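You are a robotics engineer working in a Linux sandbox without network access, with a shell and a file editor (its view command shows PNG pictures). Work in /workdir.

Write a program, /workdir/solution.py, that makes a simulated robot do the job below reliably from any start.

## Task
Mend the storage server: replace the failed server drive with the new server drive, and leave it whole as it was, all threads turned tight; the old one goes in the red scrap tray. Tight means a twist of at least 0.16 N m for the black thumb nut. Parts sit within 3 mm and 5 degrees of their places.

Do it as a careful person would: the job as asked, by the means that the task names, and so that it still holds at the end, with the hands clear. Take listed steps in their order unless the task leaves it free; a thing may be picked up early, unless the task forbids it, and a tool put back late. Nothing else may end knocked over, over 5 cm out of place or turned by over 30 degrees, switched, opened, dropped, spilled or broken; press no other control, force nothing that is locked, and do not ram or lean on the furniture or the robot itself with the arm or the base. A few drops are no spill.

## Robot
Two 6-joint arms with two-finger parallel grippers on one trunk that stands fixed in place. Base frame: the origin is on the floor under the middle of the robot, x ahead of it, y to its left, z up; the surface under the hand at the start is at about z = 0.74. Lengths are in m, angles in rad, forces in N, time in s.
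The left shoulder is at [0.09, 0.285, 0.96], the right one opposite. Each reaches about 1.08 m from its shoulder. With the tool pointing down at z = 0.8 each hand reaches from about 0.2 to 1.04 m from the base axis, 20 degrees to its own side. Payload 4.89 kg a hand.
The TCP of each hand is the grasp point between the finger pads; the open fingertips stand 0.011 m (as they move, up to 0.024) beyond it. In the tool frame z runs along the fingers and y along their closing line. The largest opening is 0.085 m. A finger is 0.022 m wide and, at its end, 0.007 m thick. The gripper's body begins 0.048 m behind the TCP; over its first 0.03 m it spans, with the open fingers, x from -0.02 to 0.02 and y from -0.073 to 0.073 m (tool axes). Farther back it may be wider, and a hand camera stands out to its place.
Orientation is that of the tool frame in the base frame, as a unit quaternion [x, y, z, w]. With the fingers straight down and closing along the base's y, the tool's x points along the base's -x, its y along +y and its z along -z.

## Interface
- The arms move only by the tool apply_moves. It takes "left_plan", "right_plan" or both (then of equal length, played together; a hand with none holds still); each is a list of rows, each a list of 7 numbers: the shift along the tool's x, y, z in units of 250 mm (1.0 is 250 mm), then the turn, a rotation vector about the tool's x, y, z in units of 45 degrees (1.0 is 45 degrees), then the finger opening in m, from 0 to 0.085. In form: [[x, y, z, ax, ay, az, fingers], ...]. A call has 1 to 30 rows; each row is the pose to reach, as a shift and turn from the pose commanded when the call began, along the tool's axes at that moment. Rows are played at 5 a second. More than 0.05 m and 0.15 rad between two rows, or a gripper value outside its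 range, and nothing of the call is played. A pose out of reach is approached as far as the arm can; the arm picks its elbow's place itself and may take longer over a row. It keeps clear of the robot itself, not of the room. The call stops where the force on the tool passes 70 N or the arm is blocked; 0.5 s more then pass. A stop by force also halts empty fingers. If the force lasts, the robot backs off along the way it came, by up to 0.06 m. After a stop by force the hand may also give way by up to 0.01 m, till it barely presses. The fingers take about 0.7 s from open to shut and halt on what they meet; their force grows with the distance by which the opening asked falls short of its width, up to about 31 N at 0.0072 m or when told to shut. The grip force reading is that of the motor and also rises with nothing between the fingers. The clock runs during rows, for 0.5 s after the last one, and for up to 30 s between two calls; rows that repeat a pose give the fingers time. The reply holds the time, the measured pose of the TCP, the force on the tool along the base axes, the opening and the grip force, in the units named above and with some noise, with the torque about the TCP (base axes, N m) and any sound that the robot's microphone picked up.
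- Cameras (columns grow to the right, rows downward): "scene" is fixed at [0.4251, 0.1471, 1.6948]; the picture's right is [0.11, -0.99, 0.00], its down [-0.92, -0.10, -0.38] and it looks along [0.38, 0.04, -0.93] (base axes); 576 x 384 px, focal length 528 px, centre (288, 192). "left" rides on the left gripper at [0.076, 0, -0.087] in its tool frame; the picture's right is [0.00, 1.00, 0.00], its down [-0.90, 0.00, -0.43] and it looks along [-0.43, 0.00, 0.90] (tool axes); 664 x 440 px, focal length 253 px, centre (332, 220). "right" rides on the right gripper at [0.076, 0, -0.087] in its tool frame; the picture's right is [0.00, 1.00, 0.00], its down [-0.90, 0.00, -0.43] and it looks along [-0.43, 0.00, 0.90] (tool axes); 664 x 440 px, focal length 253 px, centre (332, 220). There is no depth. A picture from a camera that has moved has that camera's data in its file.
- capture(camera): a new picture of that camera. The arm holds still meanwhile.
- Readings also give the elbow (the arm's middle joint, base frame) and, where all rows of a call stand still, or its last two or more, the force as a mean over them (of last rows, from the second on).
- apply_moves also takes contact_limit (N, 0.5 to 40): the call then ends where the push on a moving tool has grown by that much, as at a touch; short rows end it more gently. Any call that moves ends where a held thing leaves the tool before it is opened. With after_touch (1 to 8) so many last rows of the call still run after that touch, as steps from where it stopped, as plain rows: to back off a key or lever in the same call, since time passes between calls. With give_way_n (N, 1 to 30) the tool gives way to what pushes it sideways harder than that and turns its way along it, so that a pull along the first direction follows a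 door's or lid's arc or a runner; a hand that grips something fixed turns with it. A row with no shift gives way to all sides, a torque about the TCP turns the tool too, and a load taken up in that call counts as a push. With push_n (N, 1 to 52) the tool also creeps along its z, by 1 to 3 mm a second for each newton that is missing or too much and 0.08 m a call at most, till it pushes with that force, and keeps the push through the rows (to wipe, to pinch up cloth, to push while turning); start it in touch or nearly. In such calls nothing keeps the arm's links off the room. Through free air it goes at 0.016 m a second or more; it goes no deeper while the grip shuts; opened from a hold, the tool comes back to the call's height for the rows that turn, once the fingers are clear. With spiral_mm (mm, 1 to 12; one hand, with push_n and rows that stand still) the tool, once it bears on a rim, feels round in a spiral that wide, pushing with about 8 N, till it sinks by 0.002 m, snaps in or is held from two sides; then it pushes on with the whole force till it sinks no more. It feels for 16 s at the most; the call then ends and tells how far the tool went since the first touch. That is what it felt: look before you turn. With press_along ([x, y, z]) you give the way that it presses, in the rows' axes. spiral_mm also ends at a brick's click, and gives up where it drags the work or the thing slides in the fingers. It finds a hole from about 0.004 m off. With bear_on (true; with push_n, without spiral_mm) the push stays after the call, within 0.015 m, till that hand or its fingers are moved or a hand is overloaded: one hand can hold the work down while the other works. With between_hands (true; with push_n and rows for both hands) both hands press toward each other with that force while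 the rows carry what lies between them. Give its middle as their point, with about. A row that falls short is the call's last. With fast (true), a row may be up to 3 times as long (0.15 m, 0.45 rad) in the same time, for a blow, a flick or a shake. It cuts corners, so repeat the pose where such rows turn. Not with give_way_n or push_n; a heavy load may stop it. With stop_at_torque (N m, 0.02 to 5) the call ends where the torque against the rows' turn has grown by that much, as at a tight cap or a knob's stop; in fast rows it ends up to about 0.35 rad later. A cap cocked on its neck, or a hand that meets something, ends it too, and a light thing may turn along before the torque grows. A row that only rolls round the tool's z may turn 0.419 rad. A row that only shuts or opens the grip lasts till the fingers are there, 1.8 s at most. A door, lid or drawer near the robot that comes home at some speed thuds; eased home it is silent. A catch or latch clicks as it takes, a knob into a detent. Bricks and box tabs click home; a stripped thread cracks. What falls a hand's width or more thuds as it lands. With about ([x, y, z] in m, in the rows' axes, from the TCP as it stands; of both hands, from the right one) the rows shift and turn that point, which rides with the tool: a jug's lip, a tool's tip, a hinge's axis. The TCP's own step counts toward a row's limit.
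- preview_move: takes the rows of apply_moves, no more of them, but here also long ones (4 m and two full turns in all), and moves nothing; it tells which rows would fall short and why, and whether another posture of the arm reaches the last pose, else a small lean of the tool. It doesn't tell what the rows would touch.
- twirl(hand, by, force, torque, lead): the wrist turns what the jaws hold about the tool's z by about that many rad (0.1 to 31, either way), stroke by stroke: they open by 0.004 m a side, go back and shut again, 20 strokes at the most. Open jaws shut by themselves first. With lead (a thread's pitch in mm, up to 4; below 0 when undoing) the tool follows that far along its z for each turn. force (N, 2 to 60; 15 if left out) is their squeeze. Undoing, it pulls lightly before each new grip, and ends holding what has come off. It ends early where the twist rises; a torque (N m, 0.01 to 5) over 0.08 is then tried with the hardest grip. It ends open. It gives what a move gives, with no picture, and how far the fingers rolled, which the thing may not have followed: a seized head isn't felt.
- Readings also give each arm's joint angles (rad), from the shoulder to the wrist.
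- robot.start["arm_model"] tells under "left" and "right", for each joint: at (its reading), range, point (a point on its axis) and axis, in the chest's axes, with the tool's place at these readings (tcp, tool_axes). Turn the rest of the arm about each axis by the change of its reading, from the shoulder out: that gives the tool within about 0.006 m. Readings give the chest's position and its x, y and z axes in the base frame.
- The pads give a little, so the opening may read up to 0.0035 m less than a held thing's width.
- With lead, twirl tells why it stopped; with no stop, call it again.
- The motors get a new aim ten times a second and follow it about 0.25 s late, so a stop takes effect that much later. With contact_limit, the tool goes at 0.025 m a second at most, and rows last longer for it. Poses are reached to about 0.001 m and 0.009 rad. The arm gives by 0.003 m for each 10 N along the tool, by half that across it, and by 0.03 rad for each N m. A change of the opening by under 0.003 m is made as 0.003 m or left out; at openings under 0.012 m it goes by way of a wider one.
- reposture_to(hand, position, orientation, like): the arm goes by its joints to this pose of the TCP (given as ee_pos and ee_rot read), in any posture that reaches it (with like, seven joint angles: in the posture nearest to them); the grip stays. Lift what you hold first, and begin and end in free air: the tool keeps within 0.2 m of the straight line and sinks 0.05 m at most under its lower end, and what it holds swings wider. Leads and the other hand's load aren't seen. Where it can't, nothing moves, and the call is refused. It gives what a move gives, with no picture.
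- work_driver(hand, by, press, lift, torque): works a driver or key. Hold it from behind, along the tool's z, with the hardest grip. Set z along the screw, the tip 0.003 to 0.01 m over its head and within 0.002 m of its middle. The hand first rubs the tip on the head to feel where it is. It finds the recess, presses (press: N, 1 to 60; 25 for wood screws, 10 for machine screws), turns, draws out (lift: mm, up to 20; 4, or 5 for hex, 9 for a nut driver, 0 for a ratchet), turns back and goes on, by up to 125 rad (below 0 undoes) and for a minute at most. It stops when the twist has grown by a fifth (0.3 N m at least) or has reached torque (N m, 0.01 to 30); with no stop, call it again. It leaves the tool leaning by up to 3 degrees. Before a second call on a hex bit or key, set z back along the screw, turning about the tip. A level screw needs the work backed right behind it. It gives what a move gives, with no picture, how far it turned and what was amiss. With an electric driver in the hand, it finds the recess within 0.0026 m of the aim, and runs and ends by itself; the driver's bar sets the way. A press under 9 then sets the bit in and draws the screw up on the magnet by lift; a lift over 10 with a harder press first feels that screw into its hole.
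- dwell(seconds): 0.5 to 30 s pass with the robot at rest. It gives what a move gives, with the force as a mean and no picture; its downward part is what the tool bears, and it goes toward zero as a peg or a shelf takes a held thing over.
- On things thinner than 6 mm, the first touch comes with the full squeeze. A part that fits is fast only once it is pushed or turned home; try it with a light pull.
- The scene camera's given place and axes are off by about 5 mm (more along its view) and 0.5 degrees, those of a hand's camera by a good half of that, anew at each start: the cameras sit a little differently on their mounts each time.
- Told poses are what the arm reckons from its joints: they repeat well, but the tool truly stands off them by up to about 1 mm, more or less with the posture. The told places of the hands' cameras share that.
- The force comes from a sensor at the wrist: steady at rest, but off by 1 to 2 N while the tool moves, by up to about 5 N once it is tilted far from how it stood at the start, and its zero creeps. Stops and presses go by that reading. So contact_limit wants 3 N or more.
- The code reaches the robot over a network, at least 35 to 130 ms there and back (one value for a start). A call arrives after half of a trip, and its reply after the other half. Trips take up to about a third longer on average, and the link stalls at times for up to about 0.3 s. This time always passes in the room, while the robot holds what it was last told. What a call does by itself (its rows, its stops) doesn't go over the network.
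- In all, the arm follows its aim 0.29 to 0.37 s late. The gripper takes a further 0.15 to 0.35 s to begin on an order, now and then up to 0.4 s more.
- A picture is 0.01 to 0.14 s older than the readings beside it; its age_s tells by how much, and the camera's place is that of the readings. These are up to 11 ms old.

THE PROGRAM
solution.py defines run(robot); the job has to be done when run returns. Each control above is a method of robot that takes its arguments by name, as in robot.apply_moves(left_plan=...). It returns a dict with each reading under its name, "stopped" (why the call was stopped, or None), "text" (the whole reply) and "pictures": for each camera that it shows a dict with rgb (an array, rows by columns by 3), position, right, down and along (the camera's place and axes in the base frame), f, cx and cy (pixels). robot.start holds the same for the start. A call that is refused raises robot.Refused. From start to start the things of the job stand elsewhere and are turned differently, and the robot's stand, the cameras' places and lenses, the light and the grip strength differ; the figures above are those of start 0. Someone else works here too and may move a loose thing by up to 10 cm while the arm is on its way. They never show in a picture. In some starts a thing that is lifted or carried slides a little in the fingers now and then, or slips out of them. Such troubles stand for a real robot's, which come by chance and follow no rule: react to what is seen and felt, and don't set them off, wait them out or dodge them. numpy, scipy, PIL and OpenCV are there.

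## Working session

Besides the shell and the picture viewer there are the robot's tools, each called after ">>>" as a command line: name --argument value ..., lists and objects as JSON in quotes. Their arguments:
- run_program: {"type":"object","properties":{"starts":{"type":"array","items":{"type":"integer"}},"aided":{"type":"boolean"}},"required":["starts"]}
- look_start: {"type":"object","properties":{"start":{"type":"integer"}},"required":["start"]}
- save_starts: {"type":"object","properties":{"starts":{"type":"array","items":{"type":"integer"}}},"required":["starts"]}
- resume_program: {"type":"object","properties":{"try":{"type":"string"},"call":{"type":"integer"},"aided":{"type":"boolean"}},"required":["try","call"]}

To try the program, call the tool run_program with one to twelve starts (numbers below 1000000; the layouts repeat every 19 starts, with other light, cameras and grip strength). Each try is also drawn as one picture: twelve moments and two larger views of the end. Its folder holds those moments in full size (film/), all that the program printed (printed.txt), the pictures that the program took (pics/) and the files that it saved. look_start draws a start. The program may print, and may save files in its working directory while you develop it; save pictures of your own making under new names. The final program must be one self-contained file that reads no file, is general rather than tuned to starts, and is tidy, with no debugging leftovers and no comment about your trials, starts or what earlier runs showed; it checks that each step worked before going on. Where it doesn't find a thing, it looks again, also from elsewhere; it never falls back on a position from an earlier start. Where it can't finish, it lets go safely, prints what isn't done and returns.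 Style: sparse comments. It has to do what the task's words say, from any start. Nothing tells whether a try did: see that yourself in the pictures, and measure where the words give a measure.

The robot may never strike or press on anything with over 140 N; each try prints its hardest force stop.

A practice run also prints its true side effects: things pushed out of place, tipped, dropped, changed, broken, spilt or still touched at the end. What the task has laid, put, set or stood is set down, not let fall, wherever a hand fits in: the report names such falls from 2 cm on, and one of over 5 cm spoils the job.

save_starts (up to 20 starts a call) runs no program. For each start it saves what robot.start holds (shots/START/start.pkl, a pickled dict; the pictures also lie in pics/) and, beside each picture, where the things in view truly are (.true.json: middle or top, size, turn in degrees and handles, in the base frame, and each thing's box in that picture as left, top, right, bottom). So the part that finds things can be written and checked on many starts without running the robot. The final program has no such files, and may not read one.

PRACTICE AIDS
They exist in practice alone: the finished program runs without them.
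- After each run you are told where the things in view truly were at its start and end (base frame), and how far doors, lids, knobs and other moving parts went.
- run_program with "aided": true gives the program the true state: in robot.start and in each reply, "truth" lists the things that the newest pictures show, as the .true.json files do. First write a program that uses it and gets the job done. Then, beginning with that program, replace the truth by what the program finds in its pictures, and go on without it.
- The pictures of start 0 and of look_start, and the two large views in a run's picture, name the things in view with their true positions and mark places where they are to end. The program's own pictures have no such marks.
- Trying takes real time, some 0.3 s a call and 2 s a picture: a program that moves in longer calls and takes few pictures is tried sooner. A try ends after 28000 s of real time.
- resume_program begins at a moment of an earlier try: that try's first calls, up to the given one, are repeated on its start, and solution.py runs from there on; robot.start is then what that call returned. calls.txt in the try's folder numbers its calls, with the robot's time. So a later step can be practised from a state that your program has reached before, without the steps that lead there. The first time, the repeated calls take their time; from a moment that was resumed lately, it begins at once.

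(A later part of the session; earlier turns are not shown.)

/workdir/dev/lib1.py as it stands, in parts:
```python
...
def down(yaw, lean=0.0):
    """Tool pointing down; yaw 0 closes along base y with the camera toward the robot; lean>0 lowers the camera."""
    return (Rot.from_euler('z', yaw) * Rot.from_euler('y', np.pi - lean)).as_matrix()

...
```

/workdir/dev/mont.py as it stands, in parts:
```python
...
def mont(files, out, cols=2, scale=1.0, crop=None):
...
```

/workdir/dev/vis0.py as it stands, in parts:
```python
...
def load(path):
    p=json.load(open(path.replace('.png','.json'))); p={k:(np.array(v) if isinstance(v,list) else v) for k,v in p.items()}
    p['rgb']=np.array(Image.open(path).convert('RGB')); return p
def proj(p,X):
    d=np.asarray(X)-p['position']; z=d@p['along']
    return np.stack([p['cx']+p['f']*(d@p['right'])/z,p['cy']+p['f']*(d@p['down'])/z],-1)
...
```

View /workdir/tmp/a.png

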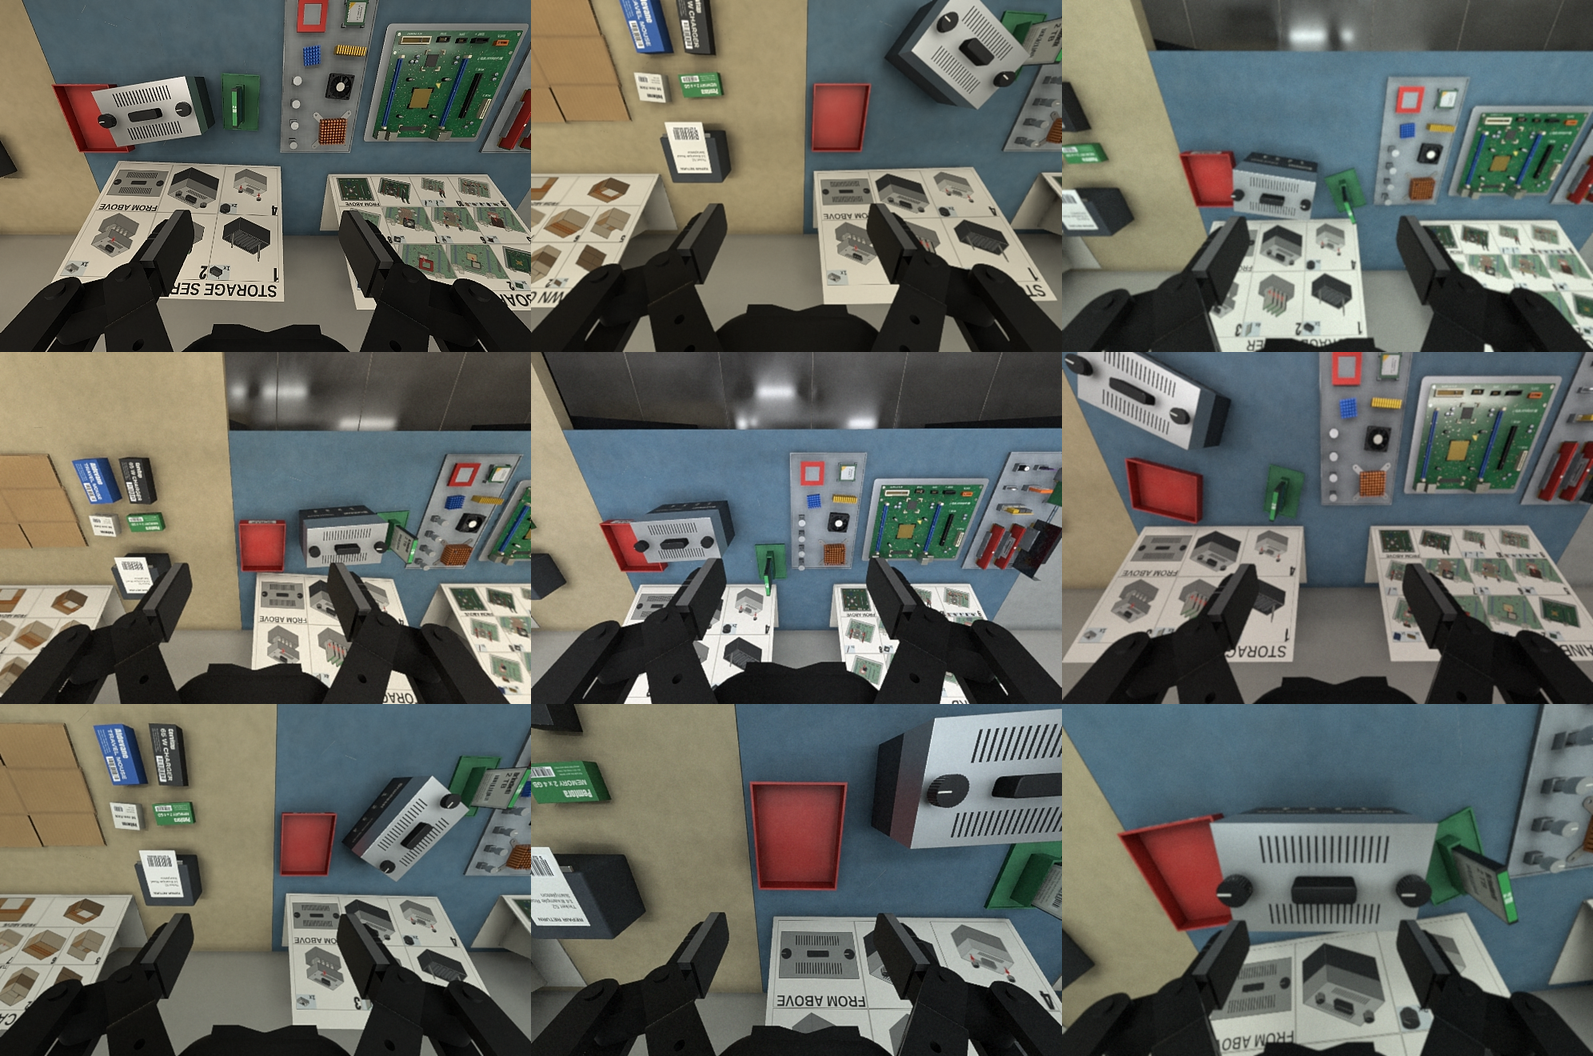

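```bash
cd /workdir; cat > dev/p1.py <<'EOF'
"""Swaps the failed drive of the storage server and closes the server again."""
import cv2
import numpy as np
from scipy.optimize import least_squares
from scipy.spatial.transform import Rotation

PI = np.pi
UP = np.array([0.0, 0.0, 1.0])


def wrap(angle, period=2 * PI):
    return (angle + period / 2) % period - period / 2


def frame(position=(0, 0, 0), yaw=0.0):
    T = np.eye(4)
    T[:3, :3] = Rotation.from_euler('z', yaw).as_matrix()
    T[:3, 3] = position
    return T


def twist(values):
    T = frame(values[:3])
    T[:3, :3] = Rotation.from_rotvec(values[3:]).as_matrix()
    return T


def place(T, points):
    return np.asarray(points, float) @ T[:3, :3].T + T[:3, 3]


def yaw_of(T):
    return np.arctan2(-T[0, 1], T[1, 1])


def gap(a, b):
    """Horizontal distance between two frames."""
    return np.linalg.norm(a[:2, 3] - b[:2, 3])


def tool(position, yaw=0.0, lean=0.0):
    """Fingers down. At yaw 0 the camera is on the robot's side; a positive lean lowers it."""
    return frame(position, yaw) @ twist([0, 0, 0, 0, PI - lean, 0])


def raised(T, height):
    return frame(UP * height) @ T
EOF
cat > dev/p2.py <<'EOF'


class View:
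    """One picture. `mount` is the camera's correction, shared with its arm and refined in place."""

    def __init__(self, picture, mount=None, tool_pose=None, opening=0.085):
        self.rgb = picture['rgb'].astype(np.float32)
        self.f = picture['f']
        self.centre = np.array([picture['cx'], picture['cy']]) - 0.5
        self.told = frame(picture['position'])
        self.told[:3, :3] = np.column_stack([picture[k] for k in ('right', 'down', 'along')])
        self.mount = np.zeros(6) if mount is None else mount
        self.tool = tool_pose
        r, g, b = cv2.split(self.rgb)
        green, red = g - (r + b) / 2, r - (g + b) / 2
        self.channels = {'grey': (r + g + b) / 3, 'white': np.minimum(np.minimum(r, g), b),
                         'green': green, 'red': red, 'vivid': np.maximum(green, red)}
        self.clear = np.ones(r.shape, np.float32)
        if tool_pose is not None:
            self.mask_gripper(opening)

    def camera(self, mount=None):
        return self.told @ twist(self.mount if mount is None else mount)

    def project(self, points, mount=None):
        C = self.camera(mount)
        local = (points - C[:3, 3]) @ C[:3, :3]
        return self.centre + self.f * local[..., :2] / np.maximum(local[..., 2:], 1e-3)

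    def mask_gripper(self, opening):
        half, tip = opening / 2, finger_tip(opening)
        boxes = [(0.012, half - 0.001, half + 0.009, tip - 0.04, tip),
                 (0.009, half + 0.006, half + 0.017, tip - 0.04, tip - 0.012),
                 (0.02, half * 0.75, half + 0.028, -0.06, tip - 0.04),
                 (0.015, half * 0.4, 0.045 + half * 0.7, -0.075, tip - 0.048),
                 (0.022, 0, 0.04, -0.085, -0.05)]
        margin = 5 if self.mount.any() else 21
        for side in (-1, 1):
            for x, y0, y1, z0, z1 in boxes:
                corners = [(a, side * b, c) for a in (-x, x) for b in (y0, y1) for c in (z0, z1)]
                hull = cv2.convexHull(self.project(place(self.tool, corners)).astype(np.int32))
                cv2.fillConvexPoly(self.clear, hull, 0)
        self.clear = cv2.erode(self.clear, np.ones((margin, margin), np.uint8))

    def sample(self, image, pixels):
        pixels = np.asarray(pixels, np.float32)
        flat = pixels.reshape(-1, pixels.shape[-2], 2)
        values = cv2.remap(image, flat, None, cv2.INTER_LINEAR, borderValue=0)
        return values.reshape(pixels.shape[:-1] + image.shape[2:])

    def plan_view(self, image, T, half, step):
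        """The image as it lies on the xy plane of T (rows along x), and where it is seen."""
        xs, ys = (np.arange(-round(h / step), round(h / step) + 1) * step for h in half)
        grid = np.stack([*np.meshgrid(xs, ys, indexing='ij'), np.zeros((len(xs), len(ys)))], -1)
        pixels = self.project(place(T, grid))
        return self.sample(image, pixels), self.sample(self.clear, pixels) > 0.99

    def mean(self, channel, points):
        pixels = self.project(np.asarray(points))
        seen = self.sample(self.clear, pixels) > 0.99
        return np.median(self.sample(self.channels[channel], pixels)[seen]) if seen.sum() > 2 else np.nan


def finger_tip(opening):
    return np.interp(opening, [0, 0.025, 0.045, 0.07, 0.085], [0.024, 0.0235, 0.0215, 0.016, 0.011])


def edge(start, end, outward, count, channel, sign, limit=1.0):
    """Samples of a straight edge; sign 1 is brighter inside, -1 darker inside, 0 either."""
    start, end = np.array(start, float), np.array(end, float)
    along = (end - start) / np.linalg.norm(end - start)
    return [(start + (end - start) * t, along, np.array(outward, float), channel, sign, limit)
            for t in (np.arange(count) + 1) / (count + 1)]


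def outline(x, y, z, hx, hy, counts, channel, sign, limit=1.0):
    edges = []
    for s in (-1, 1):
        edges += edge((x - hx, y + s * hy, z), (x + hx, y + s * hy, z), (0, s, 0), counts[0], channel, sign, limit)
        edges += edge((x + s * hx, y - hy, z), (x + s * hx, y + hy, z), (s, 0, 0), counts[1], channel, sign)
    return edges


def arc(x, y, z, radius, angles, channel, sign):
    return [(np.array([x + radius * c, y + radius * s, z]), np.array([-s, c, 0]), np.array([c, s, 0]),
             channel, sign, 1.0) for c, s in zip(np.cos(angles), np.sin(angles))]


def find_edges(view, model, T, span):
    """Looks across each model edge for the picture's edge: (model points, pixels, normals), share found."""
    model = [e for e in model if e[5] >= span]
    points, along, outward, channel, sign, _ = (np.array(column) for column in zip(*model))
    at = view.project(place(T, points))
    tangent = view.project(place(T, points + 1e-4 * along)) - at
    tangent /= np.linalg.norm(tangent, axis=1, keepdims=True)
    normal = tangent[:, ::-1] * [1, -1]
    scale = np.sum((view.project(place(T, points + 1e-4 * outward)) - at) * normal, 1) / 1e-4
    normal *= np.sign(scale)[:, None]
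    reach = np.clip(np.abs(scale) * span, 1.6, 24)
    offsets = np.arange(-np.ceil(reach.max()) - 1.5, np.ceil(reach.max()) + 1.6, 0.5)
    line = at[:, None] + offsets[:, None] * normal[:, None]
    profile = np.zeros(line.shape[:2])
    for name in set(channel):
        rows = channel == name
        profile[rows] = np.mean([view.sample(view.channels[name], line[rows] + k * tangent[rows, None])
                                 for k in (-1, 0, 1)], 0)
    drop = profile[:, :-3] - profile[:, 3:]
    drop = np.where(sign[:, None] == 0, np.abs(drop), drop * sign[:, None])
    offsets = (offsets[:-3] + offsets[3:]) / 2
    clear = view.sample(view.clear, line) > 0.99
    peak = np.zeros_like(drop, bool)
    peak[:, 1:-1] = (drop[:, 1:-1] >= drop[:, :-2]) & (drop[:, 1:-1] > drop[:, 2:])
    near = np.abs(offsets) / reach[:, None]
    merit = drop * (1 - 0.5 * near ** 2) * (peak & (near <= 1) & clear[:, :-3] & clear[:, 3:])
    best = np.clip(merit.argmax(1), 1, len(offsets) - 2)
    rows = np.arange(len(best))
    seen = view.sample(view.clear, at) > 0.99
    found = seen & (merit[rows, best] > 6)
    a, b, c = (drop[rows, best + k] for k in (-1, 0, 1))
    shift = offsets[best] + 0.25 * (a - c) / np.minimum(a - 2 * b + c, -1e-6)
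    pixels = at + shift[:, None] * normal
    share = np.sum(found & (np.abs(shift) < 0.8)) / max(seen.sum(), 0.3 * len(seen))
    return (points[found], pixels[found], normal[found]), share


def misfit(view, match, T, mount=None):
    points, pixels, normals = match
    return np.sum((view.project(place(T, points), mount) - pixels) * normals, 1)


def soften(residual, scale):
    return scale * np.sign(residual) * np.sqrt(np.log1p((residual / scale) ** 2))


FLAT = (0.03, 0.03, 1e-5, 1e-5, 1e-5, 0.2)
LEVEL = (0.03, 0.03, 0.02, 1e-5, 1e-5, 0.2)
FREE = (0.03, 0.03, 0.02, 0.1, 0.1, 0.2)


def fit(views, model, guess, freedom=FLAT, spans=(0.006, 0.004, 0.002, 0.001)):
    """Refines a pose on the edges of the views; returns it with the share of edges that agree."""
    freedom = np.array(freedom)
    x = np.zeros(6)
    for span in spans:
        T = guess @ twist(x * freedom)
        matches = [find_edges(v, model, T, span)[0] for v in views]
        scale = max(0.4, span * 400)

        def residual(values):
            moved = guess @ twist(values * freedom)
            return np.concatenate([soften(misfit(v, m, moved), scale) for v, m in zip(views, matches)] + [values])
        x = least_squares(residual, x, method='lm', max_nfev=100).x
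    T = guess @ twist(x * freedom)
    return T, np.mean([find_edges(v, model, T, spans[-1])[1] for v in views])


def search(view, pattern, centre, radius, yaws, step):
    """Best match of a flat pattern around a point: (score, frame)."""
    channel, half, patches = pattern
    xs, ys = (np.arange(-round(h / step), round(h / step) + 1) * step for h in half)
    template = np.zeros((len(xs), len(ys)), np.float32)
    for x, y, hx, hy, value in patches:
        cover = np.outer(np.clip((hx - abs(xs - x)) / step + 0.5, 0, 1), np.clip((hy - abs(ys - y)) / step + 0.5, 0, 1))
        template += cover * (value - template)
    template = cv2.GaussianBlur(template, (0, 0), 1.0)
    best = (-1.0, frame(centre))
    for yaw in yaws:
        T = frame(centre, yaw)
        image, seen = view.plan_view(view.channels[channel], T, np.add(half, radius), step)
        if not seen.any():
            continue
        image[~seen] = np.median(image[seen])
        image = cv2.GaussianBlur(image, (0, 0), 1.0)
        level = cv2.blur(image, template.shape[::-1])
        spread = np.sqrt(np.maximum(cv2.blur(image ** 2, template.shape[::-1]) - level ** 2, 0))
        score = cv2.matchTemplate(image, template, cv2.TM_CCOEFF_NORMED)
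        i0, j0 = len(xs) // 2, len(ys) // 2
        spread = spread[i0:i0 + score.shape[0], j0:j0 + score.shape[1]]
        score *= spread / np.hypot(spread, 6)
        i, j = np.unravel_index(score.argmax(), score.shape)
        if score[i, j] > best[0]:
            best = (score[i, j], T @ frame(((i - score.shape[0] // 2) * step, (j - score.shape[1] // 2) * step, 0)))
    return best
EOF
cat > dev/p3.py <<'EOF'


# Heights over the bench, and sizes. The server's frame lies in the middle of its hood's top, y along it.
BENCH = 0.74
SERVER_TOP, HOOD_HEIGHT, HANDLE_HEIGHT, NUT_HEIGHT = 0.118, 0.048, 0.02, 0.018
STUDS, BAYS, BAY_TOP = (0.07, -0.07), (0.045, 0.015, -0.015, -0.045), -0.008
SPARE_TOP, TRAY_FLOOR, TRAY_RIM = 0.104, 0.004, 0.028

HOOD_EDGES = outline(0, 0, 0, 0.05, 0.084, (14, 20), 'grey', 0) + [
    e for x in (-0.03, 0.03) for k in range(-8, 9)
    for e in outline(x, 0.006 * k, 0, 0.011, 0.001, (3, 1), 'grey', -1, limit=0.0025)]
HOOD_PATTERN = ('white', (0.056, 0.09), [(0, 0, 0.056, 0.09, 0.4), (0, 0, 0.05, 0.084, 1), (0, 0, 0.009, 0.027, 0.1),
                                         (0.03, 0, 0.011, 0.05, 0.65), (-0.03, 0, 0.011, 0.05, 0.65),
                                         (0, 0.07, 0.012, 0.012, 0.55), (0, -0.07, 0.012, 0.012, 0.55)])
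EOF
cat > dev/t1.py <<'EOF'
import pickle,sys,time
exec(''.join(open(f'dev/p{i}.py').read() for i in (1,2,3)))
np.set_printoptions(precision=2,suppress=True,linewidth=150)
def mk(v,mount=None):
    T=np.eye(4); T[:3,:3]=v['R']; T[:3,3]=v['p']
    return View(v['pic'],mount,T,v['w'])
def data(s): return pickle.load(open(f'runs/010_start{s}/views.pkl','rb'))
def true_hood(d):
    S=d['truth']['server hood']; return frame([*S['centre'][:2],0.858],np.radians(S['yaw']+90))
def err(T,G): return np.r_[(T[:3,3]-G[:3,3])*1000, np.degrees(wrap(yaw_of(T)-yaw_of(G),PI))]
STARTS=(0,3,4,7,8,9,12,18)
if __name__=='__main__':
  for s in STARTS:
    d=data(s); G=true_hood(d)
    for v in d['views']:
        V=mk(v)
        if v['tag']=='survey':
            t=time.time(); sc,T=search(V,HOOD_PATTERN,(0.72,0,0.858),0.32,np.radians(np.arange(-90,90,6)),0.003)
            T2,q=fit([V],HOOD_EDGES,T,FREE)
            print(s,v['hand'],'survey %.2f'%sc,err(T,G),'fit %.2f'%q,err(T2,G),'%.1fs'%(time.time()-t))
        elif v['tag']=='hood' and s in(0,7):
            t=time.time(); sc,T=search(V,HOOD_PATTERN,G[:3,3],0.03,yaw_of(G)+np.radians(np.arange(-9,10,3)),0.002)
            T2,q=fit([V],HOOD_EDGES,T,FREE)
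            m=find_edges(V,HOOD_EDGES,T2,0.001)[0]
            print('    ',v['hand'],'hood %.2f'%sc,err(T,G),'fit %.2f'%q,err(T2,G),'mad %.2f'%np.median(abs(misfit(V,m,T2))),'%.1fs'%(time.time()-t), (np.linalg.inv(V.tool)@V.told)[:3,3]*1000)
EOF
python3 dev/t1.py
```

```text
0 left survey 0.62 [ 1.27  5.24  0.   -1.  ] fit 0.96 [ 3.78  5.85 -4.53  0.37] 0.2s
0 right survey 0.51 [ 1.27  5.24  0.   -1.  ] fit 0.95 [-2.37 -1.22  7.44  0.17] 0.2s
     left hood 0.64 [ 2.54  3.68  0.   -3.  ] fit 0.98 [ 3.36  3.79 -5.32  0.26] mad 0.10 0.0s [ 77.29   0.78 -87.73]
     left hood 0.76 [ 1.99 -0.17  0.    0.  ] fit 0.99 [ 1.76 -2.72 -5.72  0.26] mad 0.15 0.0s [ 77.41  -0.9  -87.98]
     left hood 0.60 [2.34 3.81 0.   0.  ] fit 0.95 [ 3.29  3.52 -5.07  0.28] mad 0.12 0.0s [ 77.09   0.88 -87.72]
     left hood 0.68 [-3.64  4.33  0.    0.  ] fit 0.97 [-2.96  5.17 -5.45  0.27] mad 0.12 0.0s [ 75.23   0.68 -88.01]
     left hood 0.51 [2.34 3.81 0.   0.  ] fit 0.90 [ 5.46  3.38 -3.13  0.4 ] mad 0.14 0.0s [ 76.59   0.93 -88.08]
     right hood 0.54 [2.07 1.93 0.   3.  ] fit 0.97 [-1.37 -0.25  6.31  0.13] mad 0.12 0.0s [ 75.8   -0.67 -86.02]
     right hood 0.44 [2.07 1.93 0.   3.  ] fit 0.94 [-1.59 -0.42  6.47  0.17] mad 0.16 0.0s [ 75.72  -1.15 -85.95]
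     right hood 0.48 [2.17 1.82 0.   0.  ] fit 1.00 [ 0.47 -3.47  5.96  0.2 ] mad 0.18 0.0s [ 77.28  -0.58 -86.2 ]
     right hood 0.47 [0. 0. 0. 0.] fit 0.90 [-3.59 -0.35  4.59  0.13] mad 0.18 0.0s [ 76.12  -1.05 -85.95]
3 left survey 0.72 [-2.93 -2.34  0.   -2.  ] fit 0.99 [-2.58 -0.62  2.85  0.11] 0.1s
3 right survey 0.76 [ 6.03 -1.4   0.   -2.  ] fit 0.99 [ 4.2  -2.61  0.15  0.07] 0.1s
4 left survey 0.86 [ 1.3  -3.28  0.    3.  ] fit 0.99 [ 1.35 -0.55  2.25  0.47] 0.1s
4 right survey 0.70 [-3.89 -0.28  0.    3.  ] fit 0.98 [-4.35  0.65 -1.14  0.24] 0.1s
7 left survey 0.51 [ 3.61 -6.4   0.   -2.  ] fit 0.95 [-0.85 -2.28  9.69 -0.05] 0.2s
7 right survey 0.55 [-2.3  -1.68  0.    4.  ] fit 0.98 [-1.11 -3.47  0.19  0.2 ] 0.1s
     left hood 0.75 [ 1.62 -2.32  0.    0.  ] fit 0.98 [-0.41 -2.42  6.89 -0.12] mad 0.17 0.0s [ 76.82   0.43 -87.39]
     left hood 0.69 [-3.94  0.69  0.    0.  ] fit 0.99 [-3.19  1.05  7.    0.01] mad 0.13 0.0s [ 77.09  -0.81 -87.75]
     left hood 0.50 [ 1.62 -2.32  0.    0.  ] fit 0.94 [-0.62 -1.6   7.3  -0.06] mad 0.12 0.0s [ 77.22   0.55 -87.98]
     left hood 0.66 [2.32 1.62 0.   0.  ] fit 0.99 [ 2.11  1.34  7.25 -0.17] mad 0.14 0.0s [ 75.28   1.14 -87.97]
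     left hood 0.41 [0. 0. 0. 0.] fit 0.83 [-3.13 -1.19  6.98 -0.15] mad 0.14 0.0s [ 76.69   1.06 -87.98]
     right hood 0.59 [-0.69 -3.94  0.    0.  ] fit 0.96 [ 0.8  -3.13 -0.94  0.27] mad 0.10 0.0s [ 75.71  -0.7  -86.61]
     right hood 0.47 [-0.35 -1.97  0.    0.  ] fit 0.95 [ 0.51 -3.11 -0.78  0.27] mad 0.11 0.0s [ 75.83  -0.9  -86.33]
     right hood 0.63 [2.32 1.62 0.   0.  ] fit 0.98 [ 2.67  1.01 -1.47  0.22] mad 0.11 0.0s [ 77.38  -0.4  -85.98]
     right hood 0.45 [-0.69 -3.94  0.    0.  ] fit 0.90 [ 0.86 -3.55 -0.72  0.25] mad 0.11 0.0s [ 75.72  -0.73 -86.1 ]
8 left survey 0.61 [-1.29 -9.01  0.    1.  ] fit 0.95 [-6.06 -1.84  7.95 -0.66] 0.1s
8 right survey 0.63 [ 1.38 -5.71  0.    1.  ] fit 0.98 [ 2.58 -4.66 -3.23 -0.6 ] 0.1s
9 left survey 0.63 [1.19 0.97 0.   2.  ] fit 0.95 [1.44 2.19 1.25 0.14] 0.1s
9 right survey 0.64 [0.57 6.93 0.   2.  ] fit 0.98 [-1.76  4.52  3.59 -0.58] 0.2s
12 left survey 0.68 [ 0.28 -4.78  0.    3.  ] fit 0.99 [-0.58  0.99  5.59 -0.41] 0.2s
12 right survey 0.73 [-0.02  1.92  0.    3.  ] fit 0.99 [-1.24  0.6   1.22 -0.78] 0.2s
18 left survey 0.75 [-3.27 -2.62  0.    2.  ] fit 0.99 [-2.4  -1.85  0.94 -0.56] 0.1s
18 right survey 0.69 [-0.27  2.58  0.    2.  ] fit 0.96 [-0.57 -1.08  1.9  -0.47] 0.1s
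```

```bash
cd /workdir; cat > dev/t2.py <<'EOF'
exec(open('dev/t1.py').read().split("if __name__")[0])
NOM=np.array([0.076,0,-0.087])
def calib(views,G0,mount,prior=(0.004,0.004,0.004,0.006,0.006,0.006)):
    ms=[]
    for V in views:
        sc,T=search(V,HOOD_PATTERN,G0[:3,3],0.03,yaw_of(G0)+np.radians(np.arange(-9,10,3)),0.002)
        T2,q=fit([V],HOOD_EDGES,T,FREE); ms.append(find_edges(V,HOOD_EDGES,T2,0.001)[0])
    def res(x):
        T=G0@frame(x[:3],x[3])
        return np.concatenate([soften(misfit(V,m,T,x[4:]),0.5) for V,m in zip(views,ms)]+[x[4:]/prior])
    x=least_squares(res,np.zeros(10),x_scale=0.001).x
    T=G0@frame(x[:3],x[3]); mount[:]=x[4:]
    return T,[np.median(abs(misfit(V,m,T))) for V,m in zip(views,ms)]
for s in STARTS:
    d=data(s); G=true_hood(d)
    for h in ('left','right'):
        vs=[v for v in d['views'] if v['hand']==h]
        off=np.array([v['pic']['position']-v['p']-v['R']@NOM for v in vs])*1000
        out=[]
        for mode in (0,1):
            m=np.zeros(6); Vs=[mk(v,m) for v in vs if v['tag'] in('hood',)]
            if mode:
                for V in Vs: V.told[:3,3]=place(V.tool,NOM)
            T,r=calib(Vs,G,m); out.append(f"{err(T,G)} mad {np.mean(r):.3f}")
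        print(s,h[0],'off',off.mean(0),'sd',off.std(0),'|',' | '.join(out),m*1000)
EOF
python3 dev/t2.py
```

```text
0 l off [-0.87  1.01  0.78] sd [0.27 0.45 0.56] | [-0.58  1.26  1.38  0.24] mad 0.141 | [0.17 0.12 0.2  0.2 ] mad 0.135 [-1.86 -0.19 -7.42  3.44 -5.14 -0.87]
0 r off [ 0.14 -1.1  -0.94] sd [0.19 0.27 0.14] | [ 1.13 -1.2   0.1   0.06] mad 0.169 | [ 0.77 -0.3   0.76  0.06] mad 0.174 [-1.08 -0.16  6.82  2.79  2.13  3.13]
3 l off [-0.74 -0.77  0.8 ] sd [0.2  0.26 0.14] | [-1.31 -1.49  0.29  0.44] mad 0.185 | [-0.64 -0.63 -0.84  0.41] mad 0.193 [-0.34 -0.35  4.    0.96 -2.55 -6.46]
3 r off [ 0.65  0.65 -0.87] sd [0.21 0.25 0.16] | [ 1.03  0.7  -0.59  0.3 ] mad 0.140 | [ 0.08 -0.24 -0.05  0.39] mad 0.142 [ 0.46 -1.55  0.66  4.72  7.45 -3.33]
4 l off [0.72 0.31 0.5 ] sd [0.21 0.16 0.12] | [ 0.24  0.84 -0.1   0.44] mad 0.190 | [-0.7   0.49 -0.38  0.17] mad 0.168 [ 1.55 -1.65  2.5   0.25 -4.44  4.94]
4 r off [-0.85 -0.1  -0.72] sd [0.15 0.25 0.19] | [-1.4   0.36 -0.69  0.22] mad 0.139 | [-0.59  0.52 -0.1   0.47] mad 0.131 [-0.51  2.46 -0.34 -0.92  1.62 -1.88]
7 l off [-0.89  1.02  0.65] sd [0.21 0.29 0.23] | [-0.6   1.19  0.65 -0.1 ] mad 0.182 | [ 0.22  0.2  -0.29 -0.6 ] mad 0.189 [ 2.47 -3.44  5.77  0.68  1.21 10.64]
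7 r off [ 0.09 -0.95 -0.82] sd [0.22 0.24 0.32] | [-0.11 -0.51 -1.26 -0.1 ] mad 0.121 | [-0.47  0.61 -1.73 -0.2 ] mad 0.135 [ 2.95 -1.98  0.32  1.81 -0.39  8.86]
8 l off [-1.01 -0.24  0.47] sd [0.2  0.14 0.2 ] | [-0.88  0.37  2.46 -0.53] mad 0.152 | [-0.09  0.5   0.96 -0.6 ] mad 0.150 [1.69 1.53 3.61 2.   4.24 0.01]
8 r off [ 0.68  0.01 -0.87] sd [0.19 0.27 0.2 ] | [ 0.26  0.44 -0.68 -0.23] mad 0.111 | [-0.51  0.55  0.47 -1.29] mad 0.124 [ 4.66 -2.64 -4.65 -4.15 -3.39 12.72]
9 l off [ 0.35 -0.65  0.44] sd [0.27 0.25 0.37] | [ 1.8  -0.64  2.94 -0.44] mad 0.172 | [ 1.16 -0.17  1.06 -0.39] mad 0.181 [ 1.98  1.63  0.28  2.31 -9.32  4.63]
9 r off [-0.59  0.84 -0.82] sd [0.2  0.31 0.29] | [ 0.24  1.21 -0.24 -0.16] mad 0.150 | [ 0.47  0.36  0.09 -0.38] mad 0.141 [-1.97  0.05  3.84 -1.43 -5.19 -4.3 ]
12 l off [-0.1   0.94  0.61] sd [0.1  0.17 0.22] | [-0.53  0.49  0.68 -0.8 ] mad 0.149 | [-0.34 -0.65 -0.14 -0.38] mad 0.146 [-2.26 -1.46  2.65 -2.63  4.02  1.18]
12 r off [-0.49 -0.94 -0.56] sd [0.17 0.19 0.35] | [-0.03 -0.97 -0.99 -0.93] mad 0.182 | [ 0.33 -0.02 -0.53 -0.28] mad 0.188 [-1.45  0.59  3.45  2.18  2.21 -7.24]
18 l off [0.26 0.65 0.38] sd [0.38 0.41 0.18] | [ 0.89  0.41  0.07 -0.19] mad 0.165 | [ 0.23 -0.39  0.29 -0.58] mad 0.170 [0.46 2.8  0.9  2.95 3.11 1.77]
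18 r off [-0.86 -0.9  -0.88] sd [0.29 0.28 0.1 ] | [-0.37 -0.82 -0.31 -0.43] mad 0.126 | [ 0.37 -0.39  0.04 -0.33] mad 0.148 [-0.09  0.27  2.43  3.12  1.56 -1.79]
```

```bash
cd /workdir
cat > dev/t3.py <<'EOF'
exec(open('dev/t1.py').read().split("if __name__")[0])
import glob; sys.path.insert(0,'dev'); from vis0 import load; from mont import mont
M0=np.array([-1.86,-0.19,-7.42,3.44,-5.14,-0.87])/1000
def old(path,w=0.085):
    p=load(path); p['position']=p['position']-np.array([-0.87,1.01,0.78])/1000
    C=np.column_stack([p[k] for k in ('right','down','along')]); Rm=np.column_stack([[0,1,0],[-0.9019,0,-0.432],[-0.432,0,0.9019]])
    T=np.eye(4); T[:3,:3]=C@Rm.T; T[:3,3]=p['position']-T[:3,:3]@[0.076,0,-0.087]
    return View(p,M0.copy(),T,w)
def sides(V,T,x,y,z,hx,hy,ch,sg,span=0.0015):
    out=[]
    E=outline(x,y,z,hx,hy,(10,10),ch,sg)
    for k in range(4):
        e=E[k*10:k*10+10]; m,_=find_edges(V,e,T,span)
        if len(m[0])<3: out.append(np.nan); continue
        r0=misfit(V,m,T); r1=misfit(V,(m[0]+1e-3*e[0][2],m[1],m[2]),T)
        out.append(np.median(-r0/(r1-r0)))
    return np.array(out)  # -y,-x,+y,+x
def draw(V,models,crop=None):
    im=V.rgb.copy(); im[V.clear<0.5]=im[V.clear<0.5]*0.7+[0,0,70]
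    im=cv2.resize(np.clip(im,0,255).astype(np.uint8),None,fx=2,fy=2,interpolation=cv2.INTER_CUBIC)
    for E,T in models:
        for u in V.project(place(T,[e[0] for e in E])): cv2.circle(im,tuple(int(a) for a in np.round(u*2+0.5)),1,(255,255,0),-1)
    return im
if __name__=='__main__':
    G=frame((0.8282,0.1161,0.858),np.radians(-4.8))
    F6=sorted(glob.glob('runs/006_start0/pics/*left.png')); F8=sorted(glob.glob('runs/008_start0/pics/*left.png')); F9=sorted(glob.glob('runs/009_start0/pics/*left.png')); F4=sorted(glob.glob('runs/004_start0/pics/*left.png'))
    for f in F6[-4:]+F8[-2:]:
        V=old(f); print(f[-20:],'strips',[sides(V,G,0,y,-0.008,0.03,0.004,'vivid',1) for y in (0.045,-0.015,-0.045)],'\n   rim',sides(V,G,0,0,-0.048,0.05,0.084,'grey',0),'inner',sides(V,G,0,0,-0.048,0.047,0.081,'grey',-1))
    for f in F8[-2:]:
        V=old(f); print('guide out',sides(V,G,0,-0.015,-0.05,0.039,0.0085,'grey',1),'in',sides(V,G,0,-0.015,-0.05,0.036,0.006,'grey',-1))
    Tt=frame((0.79,-0.073,0.74))
    for f in F6[-4:-2]+F6[-1:]:
        V=old(f); print('tray',sides(V,Tt,0,0,0.028,0.072,0.057,'red',1,0.004))
    Td=frame((0.632,0.178,0.844),np.radians(-11))
    for f in F4[-4:]:
        V=old(f); print('spare',sides(V,Td,0,0,0,0.03,0.004,'green',1),'top',sides(V,Td,0,0,0,0.035,0.00475,'grey',0),'plate',sides(V,Td,0,0,-0.098,0.057,0.04,'green',1,0.005))
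    ims=[draw(old(F9[10],0.0158),[(HOOD_EDGES,frame((0.62,-0.02,0.788)))]),draw(old(F9[14],0.04),[]),draw(old(F8[-2]),[(outline(0,0,0.028,0.072,0.057,(9,9),'',0),Tt)]),draw(old(F9[3],0.0097),[])]
    mont(ims,'tmp/a.png',2,0.5)
EOF
python3 dev/t3.py
```

```text
t0/pics/055_left.png strips [array([0.21, 0.4 , 0.26, 0.37]), array([0.51, 0.33, 0.19, 0.17]), array([0.43, 0.17, 0.12, 0.38])] 
   rim [ 0.33  0.65  0.1  -0.11] inner [0.53 0.37 0.26 0.16]
t0/pics/057_left.png strips [array([-0.03,  0.29,  0.39,  0.16]), array([0.33, 0.27, 0.17, 0.36]), array([ 0.41,  0.32, -0.  ,  0.39])] 
   rim [0.3  0.32 0.23 0.12] inner [0.56 0.5  0.47 0.25]
t0/pics/059_left.png strips [array([0.49, 0.12, 0.04, 0.49]), array([0.28, 0.08, 0.02, 0.44]), array([ 0.51,  0.12, -0.19,  0.42])] 
   rim [ 0.69 -0.11  0.76  0.31] inner [1.14 0.31  nan 0.74]
t0/pics/061_left.png strips [array([-0.02,  0.06,  0.32,  0.31]), array([0.25, 0.05, 0.23, 0.4 ]), array([0.19, 0.07, 0.05, 0.38])] 
   rim [ 0.13 -0.25  0.2   0.44] inner [ 0.5  -0.11  0.5   0.66]
t0/pics/095_left.png strips [array([0.08, 0.5 , 0.18, 0.1 ]), array([nan, nan, nan, nan]), array([ 0.54,  0.47, -0.16,  0.09])] 
   rim [ 0.54  0.53  0.11 -0.26] inner [0.74 0.71 0.32 0.11]
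t0/pics/097_left.png strips [array([0.31, 0.39, 0.  , 0.24]), array([nan, nan, nan, nan]), array([ 0.73,  0.27, -0.42,  0.24])] 
   rim [ 0.53  0.18 -0.14  0.13] inner [0.99 0.67 0.13 0.2 ]
guide out [ 0.24  0.17 -0.24 -0.12] in [ 1.07 -0.17  0.51  0.85]
guide out [ 0.37 -0.05 -0.46 -0.21] in [1.31 1.19 0.49 1.12]
tray [3.8  2.64 2.9   nan]
tray [3.8  2.63 2.67 4.02]
tray [3.75 2.15 2.77  nan]
spare [0.   0.28 0.13 0.53] top [-0.06  0.43  0.15 -0.02] plate [2.32 3.61 2.5  3.75]
spare [ 0.34  0.14 -0.09   nan] top [ 0.32  0.17 -0.88   nan] plate [2.71 3.49 2.38 4.13]
spare [-0.22  0.5   0.5    nan] top [-0.88  0.38 -0.4    nan] plate [2.36 3.55 2.77 3.58]
spare [0.04 0.37 0.29 0.11] top [-0.04  0.24 -0.36 -0.1 ] plate [ nan 3.64 2.72 3.4 ]
```

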